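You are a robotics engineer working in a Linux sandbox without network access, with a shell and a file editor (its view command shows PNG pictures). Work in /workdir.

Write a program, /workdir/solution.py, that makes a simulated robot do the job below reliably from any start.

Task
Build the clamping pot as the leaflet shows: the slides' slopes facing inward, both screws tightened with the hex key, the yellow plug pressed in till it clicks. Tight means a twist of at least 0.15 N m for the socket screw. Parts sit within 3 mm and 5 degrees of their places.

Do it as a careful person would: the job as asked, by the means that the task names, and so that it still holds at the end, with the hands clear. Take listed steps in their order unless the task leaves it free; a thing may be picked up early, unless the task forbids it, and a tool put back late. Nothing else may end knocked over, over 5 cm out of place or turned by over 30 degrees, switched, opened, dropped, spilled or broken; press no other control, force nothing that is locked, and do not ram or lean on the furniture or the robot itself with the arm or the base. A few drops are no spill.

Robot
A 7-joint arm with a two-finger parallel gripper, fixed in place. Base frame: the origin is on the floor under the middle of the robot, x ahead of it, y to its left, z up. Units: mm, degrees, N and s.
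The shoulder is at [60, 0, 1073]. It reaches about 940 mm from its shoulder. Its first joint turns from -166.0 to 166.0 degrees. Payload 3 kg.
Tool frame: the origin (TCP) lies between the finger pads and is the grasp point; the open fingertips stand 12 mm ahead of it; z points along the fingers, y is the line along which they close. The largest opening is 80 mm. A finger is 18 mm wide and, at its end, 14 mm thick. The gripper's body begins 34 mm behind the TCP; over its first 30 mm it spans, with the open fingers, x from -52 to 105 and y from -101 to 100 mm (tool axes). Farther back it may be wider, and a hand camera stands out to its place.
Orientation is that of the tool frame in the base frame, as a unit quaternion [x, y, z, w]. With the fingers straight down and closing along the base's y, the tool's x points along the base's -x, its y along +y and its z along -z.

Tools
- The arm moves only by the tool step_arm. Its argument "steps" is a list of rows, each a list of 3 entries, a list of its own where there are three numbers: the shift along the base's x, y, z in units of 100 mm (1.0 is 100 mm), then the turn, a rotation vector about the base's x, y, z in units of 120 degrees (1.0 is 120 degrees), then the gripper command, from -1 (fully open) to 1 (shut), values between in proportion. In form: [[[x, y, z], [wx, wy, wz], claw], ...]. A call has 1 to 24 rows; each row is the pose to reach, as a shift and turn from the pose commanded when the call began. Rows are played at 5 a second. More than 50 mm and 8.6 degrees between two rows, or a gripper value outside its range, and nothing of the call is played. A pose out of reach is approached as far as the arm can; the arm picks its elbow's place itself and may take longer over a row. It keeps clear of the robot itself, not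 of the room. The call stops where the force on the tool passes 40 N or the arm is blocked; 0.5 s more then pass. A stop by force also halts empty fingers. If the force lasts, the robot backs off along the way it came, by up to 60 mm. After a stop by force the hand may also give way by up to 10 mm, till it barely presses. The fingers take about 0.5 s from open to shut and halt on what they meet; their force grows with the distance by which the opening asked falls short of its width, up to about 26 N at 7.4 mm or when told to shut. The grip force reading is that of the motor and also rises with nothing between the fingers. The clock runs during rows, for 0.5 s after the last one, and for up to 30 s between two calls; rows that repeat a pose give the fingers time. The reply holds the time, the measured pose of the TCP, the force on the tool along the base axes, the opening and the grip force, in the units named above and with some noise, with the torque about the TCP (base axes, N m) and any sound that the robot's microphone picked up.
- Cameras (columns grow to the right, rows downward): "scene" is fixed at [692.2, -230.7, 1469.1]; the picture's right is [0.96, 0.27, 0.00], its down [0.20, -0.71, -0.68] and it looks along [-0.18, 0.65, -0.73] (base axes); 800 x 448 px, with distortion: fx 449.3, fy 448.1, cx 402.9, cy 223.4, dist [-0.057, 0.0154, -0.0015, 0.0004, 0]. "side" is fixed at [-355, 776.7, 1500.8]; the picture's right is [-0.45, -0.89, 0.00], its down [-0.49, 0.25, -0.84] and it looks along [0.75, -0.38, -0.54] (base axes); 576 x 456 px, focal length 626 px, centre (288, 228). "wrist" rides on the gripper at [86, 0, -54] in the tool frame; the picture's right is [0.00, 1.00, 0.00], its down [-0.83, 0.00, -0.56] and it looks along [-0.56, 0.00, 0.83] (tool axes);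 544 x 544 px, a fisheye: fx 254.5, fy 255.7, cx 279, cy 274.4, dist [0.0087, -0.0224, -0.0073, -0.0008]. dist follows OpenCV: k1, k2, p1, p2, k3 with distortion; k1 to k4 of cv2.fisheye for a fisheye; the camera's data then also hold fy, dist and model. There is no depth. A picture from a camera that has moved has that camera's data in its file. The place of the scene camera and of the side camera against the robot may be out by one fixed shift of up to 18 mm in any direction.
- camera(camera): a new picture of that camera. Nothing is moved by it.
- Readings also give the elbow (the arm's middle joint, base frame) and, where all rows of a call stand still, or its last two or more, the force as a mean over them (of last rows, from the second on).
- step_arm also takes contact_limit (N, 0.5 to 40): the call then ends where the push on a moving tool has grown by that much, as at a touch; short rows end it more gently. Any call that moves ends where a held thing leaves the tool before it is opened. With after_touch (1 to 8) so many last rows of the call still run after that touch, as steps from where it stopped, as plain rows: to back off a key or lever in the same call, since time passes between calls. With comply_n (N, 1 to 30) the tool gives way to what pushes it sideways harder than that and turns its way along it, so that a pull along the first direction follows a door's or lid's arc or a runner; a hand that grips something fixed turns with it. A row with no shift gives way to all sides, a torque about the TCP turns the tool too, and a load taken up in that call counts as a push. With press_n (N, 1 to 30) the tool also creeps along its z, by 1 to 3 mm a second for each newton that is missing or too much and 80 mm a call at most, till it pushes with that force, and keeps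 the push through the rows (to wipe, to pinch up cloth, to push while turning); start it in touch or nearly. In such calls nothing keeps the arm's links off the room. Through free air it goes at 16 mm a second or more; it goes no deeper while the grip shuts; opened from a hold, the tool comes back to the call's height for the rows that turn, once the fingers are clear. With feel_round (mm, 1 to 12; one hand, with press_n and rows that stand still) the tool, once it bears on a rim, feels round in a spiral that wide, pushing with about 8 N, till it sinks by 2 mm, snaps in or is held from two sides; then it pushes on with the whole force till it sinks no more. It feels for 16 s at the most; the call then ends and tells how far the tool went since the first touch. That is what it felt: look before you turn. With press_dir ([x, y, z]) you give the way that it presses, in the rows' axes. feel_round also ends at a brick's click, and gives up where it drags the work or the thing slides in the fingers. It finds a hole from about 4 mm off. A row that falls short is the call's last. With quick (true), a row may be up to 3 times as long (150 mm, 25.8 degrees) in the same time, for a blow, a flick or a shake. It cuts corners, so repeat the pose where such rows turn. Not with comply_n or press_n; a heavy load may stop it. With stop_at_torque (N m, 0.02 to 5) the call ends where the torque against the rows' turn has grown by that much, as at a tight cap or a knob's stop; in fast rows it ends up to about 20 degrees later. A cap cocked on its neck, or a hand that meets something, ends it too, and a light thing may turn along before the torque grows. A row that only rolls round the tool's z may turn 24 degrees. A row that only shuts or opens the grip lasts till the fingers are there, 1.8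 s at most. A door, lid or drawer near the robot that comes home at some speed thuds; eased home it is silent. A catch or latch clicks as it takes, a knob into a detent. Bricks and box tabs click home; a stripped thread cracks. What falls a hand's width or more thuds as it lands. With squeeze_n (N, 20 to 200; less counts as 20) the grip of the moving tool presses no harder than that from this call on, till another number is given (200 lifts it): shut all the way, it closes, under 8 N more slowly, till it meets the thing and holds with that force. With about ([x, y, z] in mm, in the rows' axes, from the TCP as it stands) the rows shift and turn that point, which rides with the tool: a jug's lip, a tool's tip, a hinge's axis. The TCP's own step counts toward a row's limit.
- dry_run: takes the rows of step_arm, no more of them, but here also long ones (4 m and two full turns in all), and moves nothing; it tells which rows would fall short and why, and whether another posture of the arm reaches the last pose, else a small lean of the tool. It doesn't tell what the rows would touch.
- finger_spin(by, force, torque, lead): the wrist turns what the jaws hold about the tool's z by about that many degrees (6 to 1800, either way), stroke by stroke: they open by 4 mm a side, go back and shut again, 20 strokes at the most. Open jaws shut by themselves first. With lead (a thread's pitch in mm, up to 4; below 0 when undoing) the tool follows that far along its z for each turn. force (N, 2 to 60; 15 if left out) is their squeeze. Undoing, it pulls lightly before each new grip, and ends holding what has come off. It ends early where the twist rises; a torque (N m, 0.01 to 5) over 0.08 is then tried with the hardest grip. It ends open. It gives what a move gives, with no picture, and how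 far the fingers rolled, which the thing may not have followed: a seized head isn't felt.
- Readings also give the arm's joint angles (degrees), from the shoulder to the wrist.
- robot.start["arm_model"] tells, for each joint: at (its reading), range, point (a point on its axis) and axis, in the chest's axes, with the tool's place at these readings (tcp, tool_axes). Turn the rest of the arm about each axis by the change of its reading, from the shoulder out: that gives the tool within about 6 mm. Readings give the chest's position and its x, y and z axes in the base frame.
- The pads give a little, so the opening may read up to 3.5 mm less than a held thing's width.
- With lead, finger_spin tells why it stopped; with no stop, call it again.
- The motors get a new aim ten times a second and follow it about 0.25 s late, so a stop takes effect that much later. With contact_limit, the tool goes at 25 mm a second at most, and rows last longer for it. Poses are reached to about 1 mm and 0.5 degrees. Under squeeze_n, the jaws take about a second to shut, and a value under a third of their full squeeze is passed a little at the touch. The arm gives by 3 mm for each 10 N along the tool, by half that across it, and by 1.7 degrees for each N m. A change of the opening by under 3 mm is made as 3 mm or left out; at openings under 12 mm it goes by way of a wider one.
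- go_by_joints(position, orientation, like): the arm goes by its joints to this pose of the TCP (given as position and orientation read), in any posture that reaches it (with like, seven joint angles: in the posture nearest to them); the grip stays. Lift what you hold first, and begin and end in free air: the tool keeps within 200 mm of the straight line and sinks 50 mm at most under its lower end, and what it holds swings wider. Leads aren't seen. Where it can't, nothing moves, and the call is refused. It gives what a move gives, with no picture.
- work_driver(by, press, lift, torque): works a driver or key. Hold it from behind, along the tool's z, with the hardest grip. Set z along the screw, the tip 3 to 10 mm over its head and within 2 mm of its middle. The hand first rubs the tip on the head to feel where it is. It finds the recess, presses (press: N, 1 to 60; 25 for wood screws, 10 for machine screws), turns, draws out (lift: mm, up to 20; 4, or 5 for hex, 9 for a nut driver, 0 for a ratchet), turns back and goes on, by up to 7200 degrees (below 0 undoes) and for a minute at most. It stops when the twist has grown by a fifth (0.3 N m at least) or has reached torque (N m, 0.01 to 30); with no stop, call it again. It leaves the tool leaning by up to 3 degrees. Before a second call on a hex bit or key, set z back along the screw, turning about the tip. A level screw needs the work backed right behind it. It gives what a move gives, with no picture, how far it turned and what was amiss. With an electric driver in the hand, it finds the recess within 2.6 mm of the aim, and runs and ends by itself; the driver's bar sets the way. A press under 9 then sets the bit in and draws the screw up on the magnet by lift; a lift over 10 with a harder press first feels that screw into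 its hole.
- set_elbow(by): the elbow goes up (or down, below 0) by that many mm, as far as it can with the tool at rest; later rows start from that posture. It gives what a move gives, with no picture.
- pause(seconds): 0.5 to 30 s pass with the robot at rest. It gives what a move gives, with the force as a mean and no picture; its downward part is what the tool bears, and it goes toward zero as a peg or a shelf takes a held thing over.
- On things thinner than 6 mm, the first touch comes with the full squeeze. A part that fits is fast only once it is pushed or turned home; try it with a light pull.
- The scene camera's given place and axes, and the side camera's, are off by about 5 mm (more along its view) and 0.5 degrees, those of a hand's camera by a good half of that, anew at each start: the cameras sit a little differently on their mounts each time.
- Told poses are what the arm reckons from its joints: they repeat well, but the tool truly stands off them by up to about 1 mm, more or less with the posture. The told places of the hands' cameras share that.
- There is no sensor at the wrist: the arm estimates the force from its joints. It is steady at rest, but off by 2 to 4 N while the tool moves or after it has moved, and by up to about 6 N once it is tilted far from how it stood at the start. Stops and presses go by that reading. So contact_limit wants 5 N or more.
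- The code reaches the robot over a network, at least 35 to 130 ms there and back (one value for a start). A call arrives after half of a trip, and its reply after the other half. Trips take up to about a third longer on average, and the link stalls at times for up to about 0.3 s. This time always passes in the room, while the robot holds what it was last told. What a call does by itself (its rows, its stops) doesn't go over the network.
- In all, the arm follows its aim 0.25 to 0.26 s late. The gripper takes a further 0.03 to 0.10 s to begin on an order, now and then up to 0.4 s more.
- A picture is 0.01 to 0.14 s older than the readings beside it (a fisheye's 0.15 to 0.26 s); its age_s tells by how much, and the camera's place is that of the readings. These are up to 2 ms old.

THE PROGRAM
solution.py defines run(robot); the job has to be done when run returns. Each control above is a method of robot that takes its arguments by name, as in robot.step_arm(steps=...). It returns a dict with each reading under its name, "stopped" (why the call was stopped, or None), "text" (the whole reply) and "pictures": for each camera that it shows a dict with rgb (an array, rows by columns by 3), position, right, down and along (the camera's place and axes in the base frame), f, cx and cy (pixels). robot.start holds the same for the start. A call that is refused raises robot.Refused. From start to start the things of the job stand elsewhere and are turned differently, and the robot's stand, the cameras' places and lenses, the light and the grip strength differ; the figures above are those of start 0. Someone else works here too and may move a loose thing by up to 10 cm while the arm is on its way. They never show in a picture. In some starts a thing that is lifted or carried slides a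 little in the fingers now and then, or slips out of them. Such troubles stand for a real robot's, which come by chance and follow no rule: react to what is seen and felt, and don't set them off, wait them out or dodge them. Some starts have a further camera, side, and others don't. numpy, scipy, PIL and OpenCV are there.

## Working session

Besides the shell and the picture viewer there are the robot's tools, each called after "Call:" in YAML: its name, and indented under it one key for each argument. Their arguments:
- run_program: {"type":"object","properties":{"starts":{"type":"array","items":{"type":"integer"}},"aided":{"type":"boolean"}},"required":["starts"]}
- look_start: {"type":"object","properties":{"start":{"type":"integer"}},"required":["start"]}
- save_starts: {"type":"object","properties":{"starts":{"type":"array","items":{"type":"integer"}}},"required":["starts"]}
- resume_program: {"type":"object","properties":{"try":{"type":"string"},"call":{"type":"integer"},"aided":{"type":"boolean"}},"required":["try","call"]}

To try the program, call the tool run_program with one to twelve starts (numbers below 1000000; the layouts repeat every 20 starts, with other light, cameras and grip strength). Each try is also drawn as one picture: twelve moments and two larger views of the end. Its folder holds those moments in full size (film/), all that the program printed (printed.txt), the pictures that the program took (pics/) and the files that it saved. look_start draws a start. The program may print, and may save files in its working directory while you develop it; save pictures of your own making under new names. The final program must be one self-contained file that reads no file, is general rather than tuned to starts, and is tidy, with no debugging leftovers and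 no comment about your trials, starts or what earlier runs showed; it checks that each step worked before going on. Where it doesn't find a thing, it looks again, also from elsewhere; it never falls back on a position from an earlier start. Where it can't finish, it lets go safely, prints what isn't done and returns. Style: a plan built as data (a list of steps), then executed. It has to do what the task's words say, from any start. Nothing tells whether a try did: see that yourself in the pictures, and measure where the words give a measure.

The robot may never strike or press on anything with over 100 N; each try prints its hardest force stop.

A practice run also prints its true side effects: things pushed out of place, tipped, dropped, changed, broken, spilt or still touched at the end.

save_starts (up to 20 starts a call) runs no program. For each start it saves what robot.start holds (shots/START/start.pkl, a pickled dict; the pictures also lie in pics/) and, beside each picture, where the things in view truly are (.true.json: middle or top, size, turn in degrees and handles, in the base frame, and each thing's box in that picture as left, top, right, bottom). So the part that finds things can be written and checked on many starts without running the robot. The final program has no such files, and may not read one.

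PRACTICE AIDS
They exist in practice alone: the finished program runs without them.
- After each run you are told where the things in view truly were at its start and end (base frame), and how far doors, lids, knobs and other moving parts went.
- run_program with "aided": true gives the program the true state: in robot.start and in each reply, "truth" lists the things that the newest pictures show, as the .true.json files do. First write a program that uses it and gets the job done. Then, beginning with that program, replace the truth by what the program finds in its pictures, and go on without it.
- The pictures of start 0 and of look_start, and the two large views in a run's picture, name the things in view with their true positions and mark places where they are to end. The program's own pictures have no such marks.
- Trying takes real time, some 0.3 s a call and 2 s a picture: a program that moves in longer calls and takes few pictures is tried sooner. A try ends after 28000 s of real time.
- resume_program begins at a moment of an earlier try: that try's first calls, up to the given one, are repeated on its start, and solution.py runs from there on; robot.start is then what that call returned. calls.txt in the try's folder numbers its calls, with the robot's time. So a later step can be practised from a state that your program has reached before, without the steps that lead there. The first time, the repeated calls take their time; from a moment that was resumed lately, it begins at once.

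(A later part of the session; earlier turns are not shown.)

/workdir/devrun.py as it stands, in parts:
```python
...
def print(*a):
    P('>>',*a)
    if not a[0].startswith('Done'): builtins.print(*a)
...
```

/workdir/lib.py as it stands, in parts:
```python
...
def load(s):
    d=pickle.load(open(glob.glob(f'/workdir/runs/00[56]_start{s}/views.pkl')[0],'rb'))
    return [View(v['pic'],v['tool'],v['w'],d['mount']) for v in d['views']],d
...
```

Call:
run_program:
  starts: [178,173,184,185,186,187,188,189,190,191,192,193]
  aided: true

```text
start 178: the program ran to its end; ended at 1671 s after 811 calls; force stops 0; side effects: none; picture: runs/037_start178/film.png
truly, at the start (base frame, mm): pot housing middle [559.0, 486.0, 762.0], turned 148.0 degrees; bronze slide middle [336.0, 555.0, 760.0], turned 135.0 degrees; die spring middle [384.0, 552.0, 760.0], turned 56.0 degrees; bronze slide middle [361.0, 613.0, 760.0], turned -89.0 degrees; die spring middle [412.0, 594.0, 760.0], turned 56.0 degrees; bronze slide middle [392.0, 668.0, 760.0], turned -34.0 degrees; die spring middle [440.0, 635.0, 760.0], turned 56.0 degrees; bronze slide middle [444.0, 705.0, 760.0], turned -101.0 degrees; die spring middle [468.0, 677.0, 760.0], turned 56.0 degrees; centre bush middle [632.0, 320.0, 779.0], turned -45.0 degrees; pot cover middle [727.0, 352.0, 780.0], turned -45.0 degrees; dowel pin middle [552.0, 298.0, 755.0], turned 131.0 degrees; dowel pin middle [586.0, 341.0, 755.0], turned -110.0 degrees; socket screw middle [651.0, 399.0, 745.0], turned -26.0 degrees; socket screw middle [803.0, 284.0, 745.0], turned -53.0 degrees; chip plug middle [571.0, 181.0, 749.0], turned -145.0 degrees
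truly, at the end (base frame, mm): pot housing middle [559.0, 486.0, 762.0], turned 148.0 degrees; bronze slide middle [573.0, 508.0, 785.0], turned 58.0 degrees; die spring middle [519.0, 512.0, 785.0], turned 58.0 degrees; bronze slide middle [537.0, 500.0, 785.0], turned 148.0 degrees; die spring middle [600.0, 460.0, 785.0], turned 58.0 degrees; bronze slide middle [545.0, 464.0, 785.0], turned -123.0 degrees; die spring middle [533.0, 445.0, 786.0], turned 148.0 degrees; bronze slide middle [582.0, 472.0, 785.0], turned -32.0 degrees; die spring middle [584.0, 526.0, 785.0], turned -32.0 degrees; centre bush middle [560.0, 486.0, 787.0], turned 48.0 degrees; pot cover middle [560.0, 486.0, 800.0], turned -32.0 degrees; dowel pin middle [604.0, 496.0, 787.0], turned 14.0 degrees; dowel pin middle [515.0, 476.0, 787.0], turned -62.0 degrees; socket screw middle [570.0, 441.0, 794.0], turned 148.0 degrees; socket screw middle [549.0, 531.0, 794.0], turned -19.0 degrees; chip plug middle [560.0, 486.0, 818.0], turned -119.0 degrees

start 173: the program ran to its end; ended at 1505 s after 785 calls; force stops 0; side effects: none; picture: runs/037_start173/film.png
truly, at the start (base frame, mm): pot housing middle [384.0, 447.0, 762.0], turned 51.0 degrees; bronze slide middle [205.0, 565.0, 760.0], turned 161.0 degrees; die spring middle [238.0, 528.0, 760.0], turned 46.0 degrees; bronze slide middle [247.0, 606.0, 760.0], turned 9.0 degrees; die spring middle [272.0, 564.0, 760.0], turned 46.0 degrees; bronze slide middle [265.0, 640.0, 760.0], turned -44.0 degrees; die spring middle [307.0, 600.0, 760.0], turned 46.0 degrees; bronze slide middle [331.0, 714.0, 748.0], turned -76.0 degrees; die spring middle [342.0, 636.0, 760.0], turned 46.0 degrees;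 centre bush middle [490.0, 320.0, 779.0], turned -45.0 degrees; pot cover middle [586.0, 352.0, 780.0], turned -45.0 degrees; dowel pin middle [423.0, 317.0, 755.0], turned -55.0 degrees; dowel pin middle [450.0, 233.0, 761.0], turned -45.0 degrees; socket screw middle [453.0, 293.0, 763.0], turned -45.0 degrees; socket screw middle [636.0, 270.0, 745.0], turned -71.0 degrees; chip plug middle [494.0, 189.0, 766.0], turned -45.0 degrees
truly, at the end (base frame, mm): pot housing middle [384.0, 447.0, 762.0], turned 51.0 degrees; bronze slide middle [400.0, 468.0, 785.0], turned 51.0 degrees; die spring middle [346.0, 477.0, 785.0], turned 51.0 degrees; bronze slide middle [404.0, 431.0, 785.0], turned -39.0 degrees; die spring middle [414.0, 485.0, 785.0], turned -39.0 degrees; bronze slide middle [367.0, 427.0, 785.0], turned -130.0 degrees; die spring middle [420.0, 417.0, 785.0], turned 51.0 degrees; bronze slide middle [363.0, 464.0, 785.0], turned 141.0 degrees; die spring middle [353.0, 411.0, 785.0], turned -40.0 degrees; centre bush middle [384.0, 448.0, 787.0], turned -27.0 degrees; pot cover middle [384.0, 447.0, 800.0], turned 51.0 degrees; dowel pin middle [379.0, 493.0, 787.0], turned -91.0 degrees; dowel pin middle [388.0, 401.0, 787.0], turned 19.0 degrees; socket screw middle [338.0, 443.0, 794.0], turned 162.0 degrees; socket screw middle [429.0, 452.0, 794.0], turned -104.0 degrees; chip plug middle [384.0, 447.0, 818.0], turned -25.0 degrees

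start 184: the program ran to its end; ended at 1607 s after 746 calls; force stops 0; side effects: none; picture: runs/037_start184/film.png
truly, at the start (base frame, mm): pot housing middle [518.0, 492.0, 762.0], turned 67.0 degrees; bronze slide middle [355.0, 627.0, 760.0], turned -45.0 degrees; die spring middle [385.0, 599.0, 760.0], turned 45.0 degrees; bronze slide middle [324.0, 658.0, 760.0], turned 120.0 degrees; die spring middle [421.0, 635.0, 760.0], turned 45.0 degrees; bronze slide middle [415.0, 754.0, 760.0], turned -45.0 degrees; die spring middle [456.0, 670.0, 760.0], turned 45.0 degrees; bronze slide middle [464.0, 627.0, 760.0], turned 159.0 degrees; die spring middle [491.0, 706.0, 760.0], turned 45.0 degrees; centre bush middle [632.0, 391.0, 779.0], turned -45.0 degrees; pot cover middle [727.0, 423.0, 780.0], turned -45.0 degrees; dowel pin middle [687.0, 552.0, 755.0], turned -45.0 degrees; dowel pin middle [534.0, 312.0, 755.0], turned 94.0 degrees; socket screw middle [594.0, 363.0, 763.0], turned -45.0 degrees; socket screw middle [622.0, 335.0, 763.0], turned -45.0 degrees; chip plug middle [635.0, 260.0, 766.0], turned -45.0 degrees
truly, at the end (base frame, mm): pot housing middle [518.0, 492.0, 762.0], turned 67.0 degrees; bronze slide middle [508.0, 468.0, 785.0], turned -113.0 degrees; die spring middle [562.0, 474.0, 785.0], turned 67.0 degrees; bronze slide middle [528.0, 516.0, 785.0], turned 67.0 degrees; die spring middle [499.0, 449.0, 785.0], turned -23.0 degrees; bronze slide middle [542.0, 482.0, 785.0], turned -23.0 degrees; die spring middle [474.0, 511.0, 785.0], turned 67.0 degrees; bronze slide middle [494.0, 503.0, 785.0], turned 157.0 degrees; die spring middle [537.0, 536.0, 785.0], turned 157.0 degrees;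 centre bush middle [518.0, 492.0, 787.0], turned -113.0 degrees; pot cover middle [518.0, 492.0, 800.0], turned 67.0 degrees; dowel pin middle [501.0, 535.0, 788.0], turned 11.0 degrees; dowel pin middle [535.0, 450.0, 787.0], turned 165.0 degrees; socket screw middle [475.0, 475.0, 794.0], turned 161.0 degrees; socket screw middle [561.0, 510.0, 794.0], turned -113.0 degrees; chip plug middle [518.0, 492.0, 819.0], turned -21.0 degrees

start 185: the program ran to its end; ended at 1773 s after 914 calls; force stops 0; side effects: none; picture: runs/037_start185/film.png
truly, at the start (base frame, mm): pot housing middle [453.0, 540.0, 762.0], turned -46.0 degrees; bronze slide middle [326.0, 672.0, 760.0], turned 25.0 degrees; die spring middle [274.0, 560.0, 760.0], turned 44.0 degrees; bronze slide middle [216.0, 610.0, 760.0], turned 86.0 degrees; die spring middle [310.0, 595.0, 760.0], turned 44.0 degrees; bronze slide middle [255.0, 669.0, 760.0], turned 46.0 degrees; die spring middle [345.0, 631.0, 760.0], turned 44.0 degrees; bronze slide middle [335.0, 745.0, 760.0], turned 71.0 degrees; die spring middle [380.0, 666.0, 760.0], turned 44.0 degrees; centre bush middle [525.0, 356.0, 779.0], turned -45.0 degrees; pot cover middle [621.0, 387.0, 780.0], turned -45.0 degrees; dowel pin middle [470.0, 235.0, 755.0], turned -100.0 degrees; dowel pin middle [559.0, 455.0, 755.0], turned -145.0 degrees; socket screw middle [406.0, 303.0, 745.0], turned 51.0 degrees; socket screw middle [700.0, 330.0, 745.0], turned 48.0 degrees; chip plug middle [529.0, 225.0, 766.0], turned -45.0 degrees
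truly, at the end (base frame, mm): 
Mishap: stopped in row 15: the held thing left the tool; the commanded pose is now the measured one.
Mishap: stopped in row 10: the held thing left the tool; the commanded pose is now the measured one.

start 186: the program ran to its end; ended at 1487 s after 757 calls; force stops 0; side effects: none; picture: runs/037_start186/film.png
truly, at the start (base frame, mm): pot housing middle [496.0, 366.0, 762.0], turned -48.0 degrees; bronze slide middle [289.0, 497.0, 760.0], turned -90.0 degrees; die spring middle [362.0, 439.0, 760.0], turned 52.0 degrees; bronze slide middle [316.0, 473.0, 760.0], turned 66.0 degrees; die spring middle [392.0, 479.0, 760.0], turned 52.0 degrees; bronze slide middle [373.0, 568.0, 760.0], turned 129.0 degrees; die spring middle [423.0, 518.0, 760.0], turned 52.0 degrees; bronze slide middle [431.0, 597.0, 760.0], turned -47.0 degrees; die spring middle [453.0, 558.0, 760.0], turned 52.0 degrees; centre bush middle [596.0, 214.0, 779.0], turned -45.0 degrees; pot cover middle [692.0, 246.0, 780.0], turned -45.0 degrees; dowel pin middle [625.0, 310.0, 755.0], turned 35.0 degrees; dowel pin middle [570.0, 247.0, 755.0], turned 28.0 degrees; socket screw middle [559.0, 187.0, 763.0], turned -45.0 degrees; socket screw middle [727.0, 141.0, 745.0], turned 14.0 degrees; chip plug middle [600.0, 83.0, 766.0], turned -45.0 degrees
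truly, at the end (base frame, mm): pot housing middle [496.0, 366.0, 762.0], turned -48.0 degrees; bronze slide middle [514.0, 346.0, 785.0], turned -48.0 degrees; die spring middle [464.0, 401.0, 785.0], turned 42.0 degrees; bronze slide middle [516.0, 384.0, 785.0], turned 42.0 degrees; die spring middle [461.0, 334.0, 785.0], turned -48.0 degrees; bronze slide middle [479.0, 385.0, 785.0], turned 132.0 degrees; die spring middle [532.0, 398.0, 785.0], turned -48.0 degrees; bronze slide middle [477.0, 348.0, 785.0], turned -138.0 degrees; die spring middle [528.0, 330.0, 785.0], turned -138.0 degrees; centre bush middle [497.0, 366.0, 787.0], turned 42.0 degrees; pot cover middle [497.0, 366.0, 800.0], turned -48.0 degrees; dowel pin middle [451.0, 369.0, 788.0], turned 76.0 degrees; dowel pin middle [542.0, 363.0, 787.0], turned -105.0 degrees; socket screw middle [499.0, 412.0, 794.0], turned -86.0 degrees; socket screw middle [494.0, 320.0, 794.0], turned 148.0 degrees; chip plug middle [497.0, 366.0, 818.0], turned -38.0 degrees

start 187: the program ran to its end; ended at 1658 s after 855 calls; force stops 0; side effects: none; picture: runs/037_start187/film.png
truly, at the start (base frame, mm): pot housing middle [481.0, 526.0, 762.0], turned 70.0 degrees; bronze slide middle [222.0, 622.0, 748.0], turned 143.0 degrees; die spring middle [306.0, 597.0, 760.0], turned 44.0 degrees; bronze slide middle [318.0, 674.0, 760.0], turned -134.0 degrees; die spring middle [342.0, 632.0, 760.0], turned 44.0 degrees; bronze slide middle [276.0, 654.0, 760.0], turned -42.0 degrees; die spring middle [377.0, 667.0, 760.0], turned 44.0 degrees; bronze slide middle [281.0, 744.0, 748.0], turned -113.0 degrees; die spring middle [413.0, 702.0, 760.0], turned 44.0 degrees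; centre bush middle [561.0, 391.0, 779.0], turned -45.0 degrees; pot cover middle [656.0, 423.0, 780.0], turned -45.0 degrees; dowel pin middle [457.0, 313.0, 755.0], turned -173.0 degrees; dowel pin middle [529.0, 240.0, 755.0], turned 83.0 degrees; socket screw middle [523.0, 363.0, 763.0], turned -45.0 degrees; socket screw middle [644.0, 274.0, 745.0], turned 63.0 degrees; chip plug middle [564.0, 260.0, 766.0], turned -45.0 degrees
truly, at the end (base frame, mm): pot housing middle [481.0, 526.0, 762.0], turned 70.0 degrees; bronze slide middle [490.0, 550.0, 785.0], turned 70.0 degrees; die spring middle [526.0, 509.0, 785.0], turned 70.0 degrees; bronze slide middle [506.0, 517.0, 785.0], turned -20.0 degrees; die spring middle [437.0, 542.0, 785.0], turned 71.0 degrees; bronze slide middle [472.0, 501.0, 785.0], turned -110.0 degrees; die spring middle [498.0, 571.0, 785.0], turned -20.0 degrees; bronze slide middle [457.0, 534.0, 785.0], turned 160.0 degrees; die spring middle [465.0, 481.0, 785.0], turned -20.0 degrees; centre bush middle [481.0, 526.0, 787.0], turned -20.0 degrees; pot cover middle [481.0, 526.0, 800.0], turned 70.0 degrees; dowel pin middle [501.0, 484.0, 787.0], turned -102.0 degrees; dowel pin middle [462.0, 568.0, 787.0], turned 76.0 degrees; socket screw middle [523.0, 545.0, 794.0], turned 164.0 degrees; socket screw middle [439.0, 507.0, 794.0], turned 90.0 degrees; chip plug middle [481.0, 526.0, 818.0], turned 5.0 degrees
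Mishap: stopped in row 5: the held thing left the tool; the commanded pose is now the measured one.

start 188: the program ran to its end; ended at 1630 s after 798 calls; force stops 0; side effects: none; picture: runs/037_start188/film.png
truly, at the start (base frame, mm): pot housing middle [543.0, 525.0, 762.0], turned 74.0 degrees; bronze slide middle [334.0, 627.0, 760.0], turned -41.0 degrees; die spring middle [378.0, 589.0, 760.0], turned 49.0 degrees; bronze slide middle [367.0, 664.0, 760.0], turned -41.0 degrees; die spring middle [411.0, 626.0, 760.0], turned 49.0 degrees; bronze slide middle [400.0, 694.0, 760.0], turned 126.0 degrees; die spring middle [443.0, 664.0, 760.0], turned 49.0 degrees; bronze slide middle [325.0, 699.0, 748.0], turned -92.0 degrees; die spring middle [476.0, 702.0, 760.0], turned 49.0 degrees; centre bush middle [632.0, 391.0, 779.0], turned -45.0 degrees; pot cover middle [727.0, 423.0, 780.0], turned -45.0 degrees; dowel pin middle [563.0, 332.0, 761.0], turned -45.0 degrees; dowel pin middle [644.0, 212.0, 755.0], turned -166.0 degrees; socket screw middle [565.0, 275.0, 745.0], turned -173.0 degrees; socket screw middle [622.0, 335.0, 763.0], turned -45.0 degrees; chip plug middle [635.0, 260.0, 766.0], turned -45.0 degrees
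truly, at the end (base frame, mm): pot housing middle [543.0, 525.0, 762.0], turned 74.0 degrees; bronze slide middle [568.0, 518.0, 785.0], turned -17.0 degrees; die spring middle [496.0, 538.0, 785.0], turned 76.0 degrees; bronze slide middle [535.0, 500.0, 785.0], turned -106.0 degrees; die spring middle [588.0, 512.0, 785.0], turned 74.0 degrees; bronze slide middle [549.0, 550.0, 785.0], turned 74.0 degrees; die spring middle [556.0, 571.0, 785.0], turned -16.0 degrees; bronze slide middle [518.0, 532.0, 785.0], turned 164.0 degrees; die spring middle [529.0, 479.0, 785.0], turned 164.0 degrees; centre bush middle [543.0, 525.0, 787.0], turned 44.0 degrees; pot cover middle [542.0, 525.0, 800.0], turned 74.0 degrees; dowel pin middle [520.0, 565.0, 787.0], turned 41.0 degrees; dowel pin middle [565.0, 485.0, 787.0], turned -170.0 degrees; socket screw middle [502.0, 503.0, 794.0], turned 99.0 degrees; socket screw middle [583.0, 548.0, 794.0], turned -107.0 degrees; chip plug middle [542.0, 525.0, 818.0], turned -16.0 degrees

start 189: the program ran to its end; ended at 1749 s after 871 calls; force stops 1, the hardest at 40 N; side effects: none; picture: runs/037_start189/film.png
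truly, at the start (base frame, mm): pot housing middle [426.0, 405.0, 762.0], turned -52.0 degrees; bronze slide middle [206.0, 554.0, 760.0], turned 139.0 degrees; die spring middle [271.0, 494.0, 760.0], turned 45.0 degrees; bronze slide middle [264.0, 571.0, 760.0], turned -44.0 degrees; die spring middle [306.0, 530.0, 760.0], turned 45.0 degrees; bronze slide middle [308.0, 624.0, 760.0], turned 128.0 degrees; die spring middle [341.0, 566.0, 760.0], turned 45.0 degrees; bronze slide middle [392.0, 566.0, 760.0], turned 97.0 degrees; die spring middle [376.0, 602.0, 760.0], turned 45.0 degrees; centre bush middle [525.0, 285.0, 779.0], turned -45.0 degrees; pot cover middle [621.0, 317.0, 780.0], turned -45.0 degrees; dowel pin middle [451.0, 267.0, 755.0], turned 15.0 degrees; dowel pin middle [641.0, 416.0, 755.0], turned 40.0 degrees; socket screw middle [488.0, 257.0, 763.0], turned -45.0 degrees; socket screw middle [595.0, 150.0, 745.0], turned 175.0 degrees; chip plug middle [529.0, 154.0, 766.0], turned -45.0 degrees
truly, at the end (base frame, mm): pot housing middle [426.0, 405.0, 762.0], turned -52.0 degrees; bronze slide middle [442.0, 385.0, 785.0], turned -52.0 degrees; die spring middle [454.0, 368.0, 785.0], turned 38.0 degrees; bronze slide middle [406.0, 390.0, 785.0], turned -143.0 degrees; die spring middle [464.0, 434.0, 785.0], turned -52.0 degrees; bronze slide middle [447.0, 422.0, 785.0], turned 38.0 degrees; die spring middle [389.0, 377.0, 785.0], turned -53.0 degrees; bronze slide middle [410.0, 426.0, 785.0], turned 128.0 degrees; die spring middle [397.0, 443.0, 785.0], turned 38.0 degrees; centre bush middle [426.0, 406.0, 787.0], turned 60.0 degrees; pot cover middle [426.0, 405.0, 800.0], turned -53.0 degrees; dowel pin middle [380.0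, 411.0, 787.0], turned 31.0 degrees; dowel pin middle [471.0, 400.0, 787.0], turned -16.0 degrees; socket screw middle [432.0, 451.0, 794.0], turned -153.0 degrees; socket screw middle [420.0, 360.0, 794.0], turned -171.0 degrees; chip plug middle [426.0, 405.0, 819.0], turned -4.0 degrees
Mishap: the key did not get the screw tight.
Mishap: the key slipped out.
Mishap: the key has swung in the fingers.

start 190: the program ran to its end; ended at 1684 s after 793 calls; force stops 0; side effects: none; picture: runs/037_start190/film.png
truly, at the start (base frame, mm): pot housing middle [581.0, 436.0, 762.0], turned -47.0 degrees; bronze slide middle [369.0, 559.0, 760.0], turned 80.0 degrees; die spring middle [416.0, 489.0, 760.0], turned 44.0 degrees; bronze slide middle [410.0, 547.0, 760.0], turned 134.0 degrees; die spring middle [451.0, 525.0, 760.0], turned 44.0 degrees; bronze slide middle [446.0, 647.0, 760.0], turned 171.0 degrees; die spring middle [487.0, 560.0, 760.0], turned 44.0 degrees; bronze slide middle [387.0, 619.0, 751.0], turned 173.0 degrees; die spring middle [522.0, 595.0, 760.0], turned 44.0 degrees; centre bush middle [665.0, 274.0, 779.0], turned -33.0 degrees; pot cover middle [752.0, 325.0, 780.0], turned -33.0 degrees; dowel pin middle [610.0, 203.0, 761.0], turned -33.0 degrees; dowel pin middle [643.0, 181.0, 761.0], turned -33.0 degrees; socket screw middle [552.0, 216.0, 745.0], turned -83.0 degrees; socket screw middle [835.0, 228.0, 745.0], turned -49.0 degrees; chip plug middle [695.0, 147.0, 766.0], turned -33.0 degrees
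truly, at the end (base frame, mm): pot housing middle [581.0, 436.0, 762.0], turned -47.0 degrees; bronze slide middle [563.0, 456.0, 785.0], turned 133.0 degrees; die spring middle [548.0, 471.0, 785.0], turned 43.0 degrees; bronze slide middle [598.0, 418.0, 785.0], turned -47.0 degrees; die spring middle [546.0, 404.0, 785.0], turned -47.0 degrees; bronze slide middle [600.0, 454.0, 785.0], turned 43.0 degrees; die spring middle [613.0, 402.0, 785.0], turned 43.0 degrees; bronze slide middle [562.0, 419.0, 785.0], turned -137.0 degrees; die spring middle [616.0, 468.0, 785.0], turned -47.0 degrees; centre bush middle [581.0, 436.0, 787.0], turned -47.0 degrees; pot cover middle [581.0, 436.0, 800.0], turned -47.0 degrees; dowel pin middle [627.0, 434.0, 787.0], turned -81.0 degrees; dowel pin middle [535.0, 438.0, 787.0], turned 12.0 degrees; socket screw middle [579.0, 390.0, 794.0], turned 179.0 degrees; socket screw middle [583.0, 482.0, 794.0], turned -17.0 degrees; chip plug middle [581.0, 436.0, 819.0], turned -5.0 degrees

start 191: the program ran to its end; ended at 1637 s after 784 calls; force stops 0; side effects: none; picture: runs/037_start191/film.png
truly, at the start (base frame, mm): pot housing middle [430.0, 433.0, 762.0], turned -45.0 degrees; bronze slide middle [233.0, 530.0, 760.0], turned -45.0 degrees; die spring middle [274.0, 489.0, 760.0], turned 45.0 degrees; bronze slide middle [216.0, 588.0, 748.0], turned -131.0 degrees; die spring middle [310.0, 525.0, 760.0], turned 45.0 degrees; bronze slide middle [304.0, 601.0, 760.0], turned -45.0 degrees; die spring middle [345.0, 560.0, 760.0], turned 45.0 degrees; bronze slide middle [180.0, 516.0, 748.0], turned 102.0 degrees; die spring middle [381.0, 595.0, 760.0], turned 45.0 degrees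; centre bush middle [520.0, 301.0, 779.0], turned -48.0 degrees; pot cover middle [617.0, 328.0, 780.0], turned -48.0 degrees; dowel pin middle [449.0, 245.0, 761.0], turned -48.0 degrees; dowel pin middle [426.0, 209.0, 755.0], turned -13.0 degrees; socket screw middle [482.0, 275.0, 763.0], turned -48.0 degrees; socket screw middle [509.0, 245.0, 763.0], turned -48.0 degrees; chip plug middle [517.0, 170.0, 766.0], turned -48.0 degrees
truly, at the end (base frame, mm): pot housing middle [430.0, 433.0, 762.0], turned -45.0 degrees; bronze slide middle [449.0, 414.0, 785.0], turned -44.0 degrees; die spring middle [464.0, 467.0, 785.0], turned -46.0 degrees; bronze slide middle [412.0, 451.0, 785.0], turned 136.0 degrees; die spring middle [464.0, 399.0, 785.0], turned 46.0 degrees; bronze slide middle [412.0, 415.0, 785.0], turned -135.0 degrees; die spring middle [397.0, 466.0, 785.0], turned 46.0 degrees; bronze slide middle [449.0, 451.0, 785.0], turned 45.0 degrees; die spring middle [397.0, 399.0, 785.0], turned -46.0 degrees; centre bush middle [430.0, 433.0, 787.0], turned -41.0 degrees; pot cover middle [430.0, 432.0, 800.0], turned -45.0 degrees; dowel pin middle [476.0, 433.0, 787.0], turned -79.0 degrees; dowel pin middle [384.0, 433.0, 787.0], turned -55.0 degrees; socket screw middle [430.0, 387.0, 794.0], turned -167.0 degrees; socket screw middle [430.0, 479.0, 794.0], turned -70.0 degrees; chip plug middle [430.0, 433.0, 819.0], turned -3.0 degrees

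start 192: the program ran to its end; ended at 1595 s after 832 calls; force stops 0; side effects: none; picture: runs/037_start192/film.png
truly, at the start (base frame, mm): pot housing middle [529.0, 391.0, 762.0], turned -40.0 degrees; bronze slide middle [325.0, 532.0, 760.0], turned 150.0 degrees; die spring middle [382.0, 460.0, 760.0], turned 47.0 degrees; bronze slide middle [384.0, 558.0, 760.0], turned 53.0 degrees; die spring middle [416.0, 497.0, 760.0], turned 47.0 degrees; bronze slide middle [423.0, 599.0, 760.0], turned 131.0 degrees; die spring middle [450.0, 534.0, 760.0], turned 47.0 degrees; bronze slide middle [500.0, 627.0, 746.0], turned 50.0 degrees; die spring middle [484.0, 570.0, 760.0], turned 47.0 degrees; centre bush middle [631.0, 250.0, 779.0], turned -45.0 degrees; pot cover middle [727.0, 281.0, 780.0], turned -45.0 degrees; dowel pin middle [515.0, 199.0, 755.0], turned -73.0 degrees; socket screw middle [588.0, 266.0, 745.0], turned 168.0 degrees; socket screw middle [622.0, 194.0, 763.0], turned -45.0 degrees; chip plug middle [635.0, 119.0, 766.0], turned -45.0 degrees; orange hex key middle [673.0, 157.0, 799.0], turned 45.0 degrees
truly, at the end (base frame, mm): pot housing middle [529.0, 391.0, 762.0], turned -40.0 degrees; bronze slide middle [548.0, 375.0, 785.0], turned -39.0 degrees; die spring middle [559.0, 428.0, 785.0], turned -40.0 degrees; bronze slide middle [545.0, 411.0, 785.0], turned 51.0 degrees; die spring middle [492.0, 422.0, 785.0], turned 51.0 degrees; bronze slide middle [509.0, 408.0, 785.0], turned 141.0 degrees; die spring middle [498.0, 354.0, 785.0], turned -39.0 degrees; bronze slide middle [512.0, 371.0, 785.0], turned -129.0 degrees; die spring middle [565.0, 361.0, 785.0], turned -130.0 degrees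; centre bush middle [528.0, 391.0, 787.0], turned 31.0 degrees; pot cover middle [528.0, 391.0, 800.0], turned -40.0 degrees; dowel pin middle [483.0, 387.0, 787.0], turned -69.0 degrees; socket screw middle [533.0, 345.0, 794.0], turned 146.0 degrees; socket screw middle [524.0, 437.0, 794.0], turned -66.0 degrees; chip plug middle [528.0, 391.0, 818.0], turned -23.0 degrees; orange hex key middle [672.0, 156.0, 800.0], turned -136.0 degrees
Mishap: the camera lost sight of the screw.

start 193: the program ran to its end; ended at 1891 s after 1021 calls; force stops 0; side effects: none; picture: runs/037_start193/film.png
truly, at the start (base frame, mm): pot housing middle [384.0, 447.0, 762.0], turned 51.0 degrees; bronze slide middle [205.0, 565.0, 760.0], turned 161.0 degrees; die spring middle [238.0, 528.0, 760.0], turned 46.0 degrees; bronze slide middle [247.0, 606.0, 760.0], turned 9.0 degrees; die spring middle [272.0, 564.0, 760.0], turned 46.0 degrees; bronze slide middle [265.0, 640.0, 760.0], turned -44.0 degrees; die spring middle [307.0, 600.0, 760.0], turned 46.0 degrees; bronze slide middle [331.0, 714.0, 748.0], turned -76.0 degrees; die spring middle [342.0, 636.0, 760.0], turned 46.0 degrees; centre bush middle [490.0, 320.0, 779.0], turned -45.0 degrees; pot cover middle [586.0, 352.0, 780.0], turned -45.0 degrees; dowel pin middle [423.0, 317.0, 755.0], turned -55.0 degrees; dowel pin middle [450.0, 233.0, 761.0], turned -45.0 degrees; socket screw middle [453.0, 293.0, 763.0], turned -45.0 degrees; socket screw middle [636.0, 270.0, 745.0], turned -71.0 degrees; chip plug middle [494.0, 189.0, 766.0], turned -45.0 degrees
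truly, at the end (base frame, mm): pot housing middle [384.0, 447.0, 762.0], turned 51.0 degrees; bronze slide middle [400.0, 468.0, 785.0], turned 51.0 degrees; die spring middle [421.0, 417.0, 785.0], turned -129.0 degrees; bronze slide middle [404.0, 431.0, 785.0], turned -39.0 degrees; die spring middle [354.0, 410.0, 785.0], turned -39.0 degrees; bronze slide middle [367.0, 427.0, 785.0], turned -130.0 degrees; die spring middle [347.0, 478.0, 785.0], turned 50.0 degrees; bronze slide middle [363.0, 464.0, 785.0], turned 140.0 degrees; die spring middle [414.0, 484.0, 785.0], turned -39.0 degrees; centre bush middle [384.0, 447.0, 787.0], turned -29.0 degrees; pot cover middle [384.0, 447.0, 800.0], turned 51.0 degrees; dowel pin middle [379.0, 493.0, 787.0], turned -95.0 degrees; dowel pin middle [389.0, 402.0, 787.0], turned 2.0 degrees; socket screw middle [338.0, 443.0, 794.0], turned 143.0 degrees; socket screw middle [429.0, 452.0, 794.0], turned -109.0 degrees; chip plug middle [384.0, 447.0, 818.0], turned -3.0 degrees
Mishap: stopped in row 15: the held thing left the tool; the commanded pose is now the measured one.
Mishap: stopped in row 6: the held thing left the tool; the commanded pose is now the measured one.
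```

```bash
cd /workdir; tail -12 runs/037_start185/dev.txt | cut -c1-200; echo; grep -n "put the screws" runs/037_start189/dev.txt; sed -n "$(grep -n 'put the screws' runs/037_start189/dev.txt | cut -d: -f1),\$p" runs/037_start189/dev.txt | cut -c1-260 | head -70
```

```text
[1717 c878 #205]   STOP  | heard: snap F [-1.4, -3.3, 5.7] w 15.8 at [-0.4, 0.1, 57.7]
[1722 c880 #205] >> Done: press the plug in till it clicks.
[1734 c890 #208] confirm key [567.6, 263.2, 837.4] 0 0.89 [-2.0, 1.5, -1.3] lean 3 None
[1734 c891 #208] move 0/0 -> 0/0 w 18.5 40 cost 0.0  ways 1
[1743 c896 #209]    close_on key 0.73 [0.3, 0.2, 0.0] [0.0, -0.0, -0.0] False
[1753 c899 #209]   closed to 17.8
[1753 c899 #209] took w 17.8 17.8 [-0.4, 0.0, -0.3]
[1756 c900 #209] let go at [278.1, -107.5, -37.9] F [2.2, -0.7, 0.5] w 17.8
[1771 c912 #212] confirm key [567.7, 264.6, 836.6] 0 0.84 [-1.1, -1.8, 0.4] lean 1 None
[1771 c913 #212] move 0/0 -> 0/0 w 18.5 40 cost 0.0  ways 1
[1771 c913 #212] >> Done: leave the key as it stood.
[1772 c914 #212] END cpu 139 wall 1781 peak MB 277

137:[819 c555 #132] >> Done: put the screws into their holes.
[819 c555 #132] >> Done: put the screws into their holes.
[829 c564 #135] confirm key [567.0, 192.7, 836.7] 0 0.79 [-0.1, -0.3, -0.2] lean 0 None
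[829 c565 #135] move 0/0 -> 0/0 w 18.5 40 cost 0.0  ways 1
[833 c569 #136]    close_on key 0.62 [-0.1, 0.2, -0.0] [0.0, -0.0, 0.0] False
[842 c572 #136]   closed to 17.7
[842 c572 #136] took w 17.7 17.7 [0.3, 0.0, 0.2]
[848 c576 #137]   key swing -0.8
[848 c576 #137]    see 0.90 [0.1, 0.1, 0.4, 0.0, -0.0, 0.0]
[915 c578 #137]   STOP the bit has found no recess | turned: 0.0 stopped: the bit has found no recess F [-0.1, 1.5, 1.5] w 17.7 at [36.3, -35.7, 31.9]
[920 c582 #138]   key swing -0.6
[920 c582 #138]    see 0.89 [-0.0, 0.5, 0.2, 0.0, -0.0, 0.0]
[963 c584 #138]   STOP the bit has found no recess | turned: 0.0 stopped: the bit has found no recess F [-0.1, -0.5, 6.9] w 17.7 at [32.1, -34.8, 31.3]
[968 c588 #139]   key swing 0.4
[968 c588 #139]    see 0.89 [0.2, 0.3, 0.4, 0.0, 0.0, -0.0]
[1018 c590 #139]   STOP the bit has found no recess | turned: 0.0 stopped: the bit has found no recess F [1.1, 0.7, 5.2] w 17.7 at [34.3, -33.5, 30.9]
[1020 c591 #139] >> Mishap: the key did not get the screw tight.
[1024 c595 #140]   key swing 1.0
[1028 c598 #141]    see 0.92 [0.2, -0.0, 0.4, 0.1, 0.1, 0.0]
[1037 c601 #141] let go at [255.0, -17.5, -37.7] F [-0.4, 4.4, 0.7] w 17.7
[1039 c603 #141] put back
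[1039 c603 #141] >> Done: free the hand.
[1052 c613 #144] confirm key [567.6, 192.1, 837.3] 0 0.77 [-2.7, 2.2, -0.9] lean 3 None
[1052 c614 #144] move 0/0 -> 0/0 w 18.5 40 cost 0.0  ways 1
[1062 c619 #145]    close_on key 0.66 [0.1, -0.3, -0.0] [-0.0, -0.0, -0.0] False
[1071 c622 #145]   closed to 17.7
[1071 c622 #145] took w 17.7 17.7 [0.2, 0.0, 0.3]
[1072 c623 #145]   STOP stopped in row 5: the held thing left the tool; the commande |  F [1.8, 0.4, -0.5] w 0.0 at [251.9, -18.3, 17.7]
[1072 c623 #145] >> Mishap: the key slipped out.
[1073 c624 #145] >> Done: free the hand.
[1166 c691 #166] confirm key [568.8, 190.7, 836.1] 0 0.77 [0.1, -0.1, 0.2] lean 3 None
[1166 c691 #166] survey 6 plu0:89 key0:77
[1166 c691 #166] >> Done: find the parts.
[1175 c700 #169] confirm key [568.9, 190.7, 836.4] 0 0.75 [-0.1, 0.1, -0.4] lean 4 None
[1175 c701 #169] move 0/0 -> 0/0 w 18.5 40 cost 0.0  ways 1
[1181 c705 #170]    close_on key 0.70 [-0.6, 0.1, -0.0] [0.0, 0.0, -0.0] False
[1190 c708 #170]   closed to 17.7
[1190 c708 #170] took w 17.7 17.7 [-0.1, 0.0, 0.2]
[1196 c712 #171]   key swing -2.8
[1196 c712 #171] >> Mishap: the key has swung in the fingers.
[1200 c716 #172]   key swing -2.6
[1204 c719 #173]    see 0.93 [0.4, 0.1, 0.2, 0.0, 0.0, 0.0]
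[1212 c722 #173] let go at [254.9, -17.4, -36.9] F [1.8, 1.5, -0.2] w 17.7
[1214 c724 #173] put back
[1214 c724 #173] >> Done: free the hand.
[1227 c734 #176] confirm key [567.5, 192.9, 838.2] 0 0.79 [-2.7, 1.2, -1.6] lean 4 None
[1227 c735 #176] move 0/0 -> 0/0 w 18.5 40 cost 0.0  ways 1
[1237 c740 #177]    close_on key 0.65 [0.3, -0.0, 0.0] [-0.0, -0.0, -0.0] False
[1246 c743 #177]   closed to 17.7
[1246 c743 #177] took w 17.7 17.7 [-0.6, 0.0, 0.5]
[1252 c747 #178]   key swing 1.6
[1252 c747 #178]    see 0.88 [0.1, 0.1, 0.3, 0.0, -0.0, 0.0]
[1315 c749 #178]   STOP  | turned: 351.0 F [0.3, 0.6, -1.6] w 17.7 at [34.3, -33.3, 29.9]
[1324 c754 #179]   key swing 1.6
[1324 c754 #179]    see 0.86 [0.1, 0.2, 0.4, 0.0, -0.0, 0.0]
[1384 c756 #179]   STOP  | turned: 787.0 F [0.8, -0.6, -1.5] w 17.7 at [33.8, -32.8, 27.7]
[1394 c761 #180]   key swing 1.6
[1394 c761 #180]    see 0.87 [0.2, 0.4, 0.3, 0.0, -0.0, -0.0]
[1427 c763 #180]   STOP the grip bears no more twist | turned: 214.0 F [0.3, -0.9, 0.7] w 17.7 at [32.4, -31.8, 20.2]
[1434 c767 #181]   key swing 1.4
[1434 c767 #181]    see 0.87 [0.3, 0.5, 0.2, 0.0, -0.0, -0.1]
[1492 c769 #181]   STOP  | turned: 474.0 F [0.6, 0.7, -1.5] w 17.7 at [-31.1, 32.2, 34.7]
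[1500 c774 #182]   key swing 1.6
[1500 c774 #182]    see 0.87 [0.3, 0.1, 0.2, -0.0, -0.0, -0.0]
[1552 c776 #182]   STOP  | turned: 575.0 F [0.1, 0.4, -1.4] w 17.7 at [-31.4, 32.0, 28.0]
[1561 c781 #183]   key swing 1.8
[1561 c781 #183]    see 0.85 [0.3, 0.5, 0.3, 0.0, -0.0, 0.1]
[1614 c783 #183]   STOP the grip bears no more twist | turned: 566.0 F [0.9, 1.4, -0.4] w 17.7 at [-31.3, 33.1, 20.1]
[1616 c784 #183] >> Done: tighten both screws with the hex key.
[1623 c788 #184]   key swing 2.0
[1628 c791 #185]    see 0.92 [0.4, 0.2, 0.1, 0.0, 0.0, -0.1]
```

View /workdir/runs/037_start185/film.png

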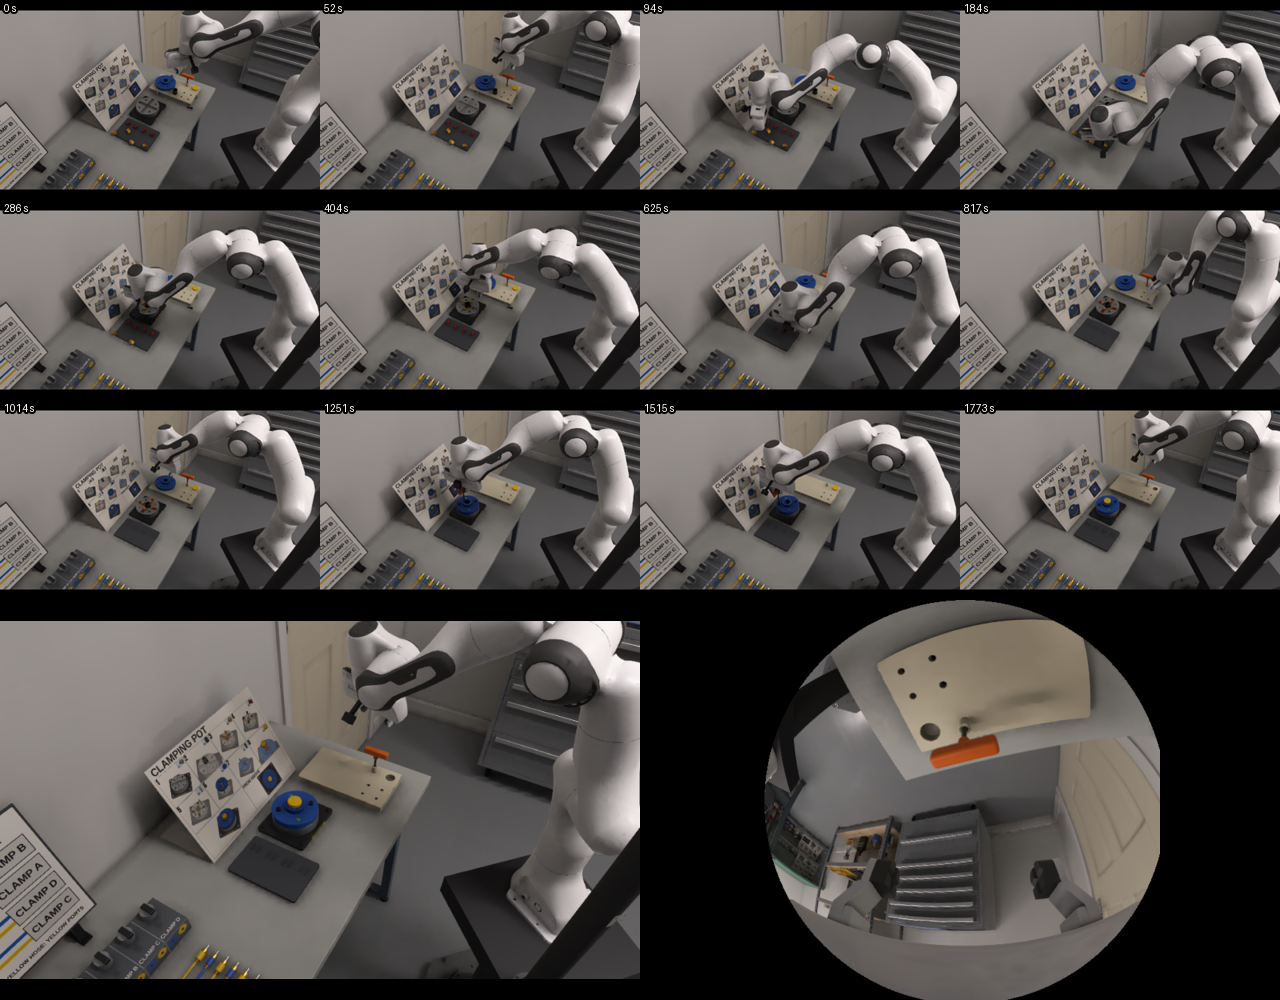

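```bash
cd /workdir; cat > /tmp/a.py <<'E'
import pickle
d=pickle.load(open('/workdir/runs/037_start185/log.pkl','rb'))['views']
for i in range(len(d)-1,0,-1):
    if len(d[i]['truth'])>10: print(i,len(d),[(x['name'].split()[-1],x['centre'],x['yaw'],x['tilt']) for x in d[i]['truth']]); break
E
python3 /tmp/a.py; grep -n "STOP" runs/037_start189/dev.txt | grep -v "recess\|turned\|changed by\|sank" | cut -c1-220; tail -22 runs/037_start189/dev.txt | cut -c1-200; grep -h "STOP" runs/03[037]_start*/dev.txt | grep -c "no recess";  grep -h "turned:" runs/03[037]_start*/dev.txt | wc -l; grep -c "no recess" runs/03[037]_start*/dev.txt | tr '\n' ' ' | sed 's/runs\///g;s/\/dev.txt//g;s/_start/_/g'
```

```text
204 212 [('housing', [453.0, 540.0, 762.0], -46.0, 0), ('slide', [435.0, 559.0, 785.0], 134.0, 0), ('spring', [419.0, 507.0, 785.0], -46.0, 90), ('slide', [472.0, 558.0, 785.0], 44.0, 0), ('spring', [420.0, 574.0, 785.0], 44.0, 90), ('slide', [471.0, 522.0, 785.0], -46.0, 0), ('spring', [487.0, 573.0, 785.0], -46.0, 90), ('slide', [434.0, 522.0, 785.0], -136.0, 0), ('spring', [486.0, 507.0, 785.0], 44.0, 90), ('bush', [452.0, 540.0, 787.0], -24.0, 0), ('cover', [452.0, 540.0, 800.0], -46.0, 0), ('pin', [407.0, 541.0, 787.0], 4.0, 180), ('pin', [499.0, 539.0, 787.0], 78.0, 0), ('screw', [454.0, 586.0, 794.0], 26.0, 0), ('screw', [452.0, 494.0, 794.0], 154.0, 0), ('plug', [453.0, 540.0, 819.0], 2.0, 0)]
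78:[503 c338 #82]   STOP stopped in row 1: the force on the tool passed its limit at  |  F [1.0, 0.9, 0.2] w 21.8 at [-51.4, 1.1, 12.9]
163:[1072 c623 #145]   STOP stopped in row 5: the held thing left the tool; the commande |  F [1.8, 0.4, -0.5] w 0.0 at [251.9, -18.3, 17.7]
220:[1697 c835 #193]   STOP  | heard: snap F [1.6, 1.2, 1.1] w 16.3 at [0.0, 0.1, 56.9]
[1651 c806 #188] confirm plug [528.8, 154.4, 765.7] 0 0.93 [-0.1, -0.0, -0.0] lean 1 [0.2, -0.3, 0.3]
[1651 c807 #188] move -11/0 -> -10/-0 w 38 50.0 cost 1.2  ways 1
[1660 c811 #189]    close_on plug 0.92 [0.3, -0.2, -0.0] [0.0, -0.0, 0.0] False
[1666 c813 #189]   closed to 36.6
[1666 c813 #189] took w 36.6 36.6 [-0.2, 0.0, 0.3]
[1672 c817 #189]   held plug true-believed(tool) [0.5, -0.4, -0.9] tilt 1 0 w 36.6
[1672 c817 #190]    see 0.69 [0.1, 0.0, 0.6, 0.1, 0.0, 0.1]
[1675 c819 #190] let go at [0.6, 0.2, 28.2] F [1.0, -0.1, 0.7] w 36.6
[1689 c831 #193]    fit_part plug 0.86 [0.4, 0.3, -1.7] [-0.0, 0.0, -2.0] ('true', [0.6, -0.1, -0.3], 0)
[1689 c831 #193] >> Done: put the plug into the cover.
[1697 c835 #193]   STOP  | heard: snap F [1.6, 1.2, 1.1] w 16.3 at [0.0, 0.1, 56.9]
[1702 c837 #193] >> Done: press the plug in till it clicks.
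[1713 c847 #196] confirm key [567.8, 192.8, 837.0] 0 0.87 [-0.4, -1.2, -0.7] lean 3 None
[1713 c848 #196] move 0/0 -> 0/0 w 18.5 40 cost 0.0  ways 1
[1722 c853 #197]    close_on key 0.68 [-0.3, -0.1, -0.0] [-0.0, -0.0, -0.0] False
[1731 c856 #197]   closed to 17.7
[1731 c856 #197] took w 17.7 17.7 [-0.2, 0.0, -0.2]
[1734 c857 #197] let go at [255.3, -17.2, -38.7] F [0.7, 1.0, -0.1] w 17.7
[1748 c869 #200] confirm key [568.1, 192.5, 836.3] 0 0.88 [-0.8, 0.3, 0.5] lean 1 None
[1748 c870 #200] move 0/0 -> 0/0 w 18.5 40 cost 0.0  ways 1
[1748 c870 #200] >> Done: leave the key as it stood.
[1749 c871 #200] END cpu 85 wall 1712 peak MB 290
40
272
030_135:1 030_136:0 030_137:1 030_139:7 030_140:1 030_141:1 030_142:2 030_143:1 030_144:2 030_145:1 030_146:0 030_154:1 033_159:2 033_160:0 033_161:0 033_162:1 033_163:0 033_164:0 033_165:1 033_166:1 033_167:1 033_168:0 033_169:0 033_170:1 037_173:0 037_178:2 037_184:2 037_185:0 037_186:1 037_187:1 037_188:2 037_189:3 037_190:2 037_191:2 037_192:0 037_193:0 
```

```bash
cd /workdir; grep -n "survey\|screw" runs/037_start178/dev.txt | cut -c1-200 | head -20; grep -A2 "confirm screw" runs/037_start178/dev.txt | grep move; ls runs/036_start178/pics | grep -c wrist.png; ls runs/036_start178/pics | sed -n 1,12p; cat runs/036_start178/pics/$(ls runs/036_start178/pics | grep wrist.json | sed -n 5p); cat src/40_arm.py | head -60
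```

```text
1:[95 c62 #22] survey 6 cov0:69 key0:63 plu0:83 bus0:57 sli0:75 sli0:74 sli0:71 sli0:66 spr0:75 spr0:72 spr0:67 spr0:59 scr0:71 scr0:57 pin0:71 pin0:51
125:[753 c519 #124] confirm screw [803.6, 285.5, 745.2] 0 0.67 [-0.2, -0.1, 0.2] lean 82 [-0.4, -1.4, -0.4]
127:[779 c525 #125]    close_on screw 0.43 [0.4, -0.0, -0.0] [0.0, -0.0, 1.0] False
131:[811 c545 #128] confirm screw [383.4, 414.0, 745.5] 0 0.91 [1.0, 0.4, -0.8] lean 84 [0.6, -0.4, 0.3]
133:[824 c550 #129]    close_on screw 0.75 [-0.6, -0.1, 0.0] [0.0, 0.0, 1.0] False
137:[853 c569 #132] confirm screw [486.2, 311.2, 745.5] 0 0.90 [-0.2, 0.3, -0.5] lean 83 [-0.1, -1.5, 0.0]
139:[862 c575 #133]    close_on screw 0.81 [-0.1, 0.0, 0.1] [0.0, -0.0, 1.0] False
142:[876 c581 #133]   held screw true-believed(tool) [0.8, -0.4, -0.6] tilt 0 0 w 11.6
145:[895 c595 #137]    fit_part screw 0.64 [0.0, -0.1, 0.5] [2.0, -2.0, 4.0] ('true', [0.5, -0.4, 0.2], 0)
146:[906 c604 #140] confirm screw [650.3, 400.1, 745.1] 0 0.36 [-0.2, 0.6, -0.6] lean 84 [0.9, -1.7, 0.5]
148:[930 c609 #141]    close_on screw 0.57 [-0.5, -0.0, -0.0] [-0.0, -0.0, 0.0] False
152:[960 c628 #144] confirm screw [383.4, 414.0, 745.5] 0 0.88 [1.7, -0.7, -0.5] lean 83 [0.9, -1.4, -0.0]
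155:[973 c635 #145]    close_on screw 0.67 [0.1, 0.0, 0.1] [0.0, -0.0, -0.0] False
158:[988 c642 #145]   held screw true-believed(tool) [1.5, -0.3, -0.1] tilt 0 0 w 12.0
162:[1009 c657 #149]    fit_part screw 0.75 [0.8, 0.2, 0.0] [0.0, -2.0, 0.0] ('true', [1.3, -0.2, 0.2], 0)
163:[1009 c657 #149] >> Done: put the screws into their holes.
193:[1527 c724 #161] >> Done: tighten both screws with the hex key.
[753 c520 #124] move -1/7 -> -2/0 w 8 18.4 cost 6.0 stage ways 1
[811 c546 #128] move -4/0 -> -2/0 w 13 25.0 cost 0.6 stage ways 1
[853 c570 #132] move -33/-0 -> 50/-0 w 13 25.0 cost 9.1  ways 1
[906 c605 #140] move -0/6 -> -0/-0 w 33 41.0 cost 5.7 stage ways 1
[960 c629 #144] move 43/-0 -> -40/-0 w 13 25.0 cost 4.9  ways 1
317
000_scene.json
000_scene.png
000_side.json
000_side.png
000_wrist.json
000_wrist.png
002_wrist.json
002_wrist.png
004_wrist.json
004_wrist.png
007_wrist.json
007_wrist.png
{"position": [548.7, 496.7, 950.2], "right": [0.6515, 0.7587, 0.0035], "down": [0.7564, -0.6499, 0.0744], "along": [0.0588, -0.0458, -0.9972], "f": 254.5, "cx": 279.0, "cy": 274.4, "fy": 255.7, "dist": [0.0087, -0.0224, -0.0073, -0.0008], "model": "fisheye", "age_s": 0.243}

# ---------------------------------------------------------------- the arm

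DOWN = np.diag([-1.0, 1.0, -1.0])
SHOULDER = np.array([60.0, 0.0, 1073.0])
UPPER_ARM, FOREARM = 326.6, 392.8
LEAST_BEND = -26.0       # of the wrist
GIVE = np.array([0.15, 0.15, 0.3])      # mm for each newton
YAW_RANGE = (-105.0, 195.0)      # of the tool, against the direction in which the arm points


def tool_turn(yaw, tilt=0.0, roll=0.0):
    """Fingers down, the camera looking along yaw. A positive tilt lifts the camera's side."""
    return turn(Z * yaw) @ turn(Y * tilt) @ turn(X * roll) @ DOWN


def lean_and_yaw(pose):
    """The tool's lean off the vertical (a rotation vector), and its yaw as the wrist joint has to count it."""
    lean = swing(-Z, pose[:3, 2])
    bearing = heading(pose[:3, 3] - 210 * pose[:3, 2] - SHOULDER)
    yaw = heading((lean.T @ pose[:3, :3] @ DOWN)[:, 0])
    return turn_of(lean), bearing + 45 + wrap(yaw - bearing - 45), bearing


def strain(pose):
    """Roughly how far the pose lies beyond what the arm reaches with ease; below zero it is within."""
    _, yaw, bearing = lean_and_yaw(pose)
    wrist = pose[:3, 3] - 210 * pose[:3, 2] - SHOULDER
    ahead = wrist @ pose[:3, 2]
    aside = np.sqrt(max(wrist @ wrist - ahead ** 2, 0)) - 88
    stretch = np.hypot(aside, ahead)
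    forearm = np.arccos(np.clip((FOREARM ** 2 + stretch ** 2 - UPPER_ARM ** 2) / (2 * FOREARM * stretch), -1, 1))
    bend = np.degrees(np.arctan2(aside, ahead) - forearm) - 12
    twist = yaw - bearing
    return max(stretch - 708, 330 - stretch, 2 * (LEAST_BEND - bend), YAW_RANGE[0] - twist, twist - YAW_RANGE[1])


def between(start, end, step=45.0):
    """Poses from start (left out) to end, turning the way round that the wrist allows."""
    (lean0, yaw0, _), (lean1, yaw1, _) = lean_and_yaw(start), lean_and_yaw(end)
    shift, angle = end[:3, 3] - start[:3, 3], np.linalg.norm(lean1 - lean0) + abs(yaw1 - yaw0)
    count = int(np.ceil(max(1e-3, np.linalg.norm(shift) / step, angle / 8)))
    return [pose_of(start[:3, 3] + share * shift,
                    turn(lean0 + share * (lean1 - lean0)) @ tool_turn(yaw0 + share * (yaw1 - yaw0)))
            for share in np.arange(1, count + 1) / count]


class Arm:
    """Drives the robot to absolute poses and keeps its last readings."""

    def __init__(self, robot):
        self.robot, self.heard = robot, ""
        self.read(robot.start)
        self.aim, self.adrift = self.pose, True
        self.claw = float(np.clip(1 - self.opening / 40, -1, 1))
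        self.first_picture = robot.start["pictures"]["wrist"]
        self.mount = inverse(self.pose) @ View(self.first_picture).told

    def read(self, reply):
```

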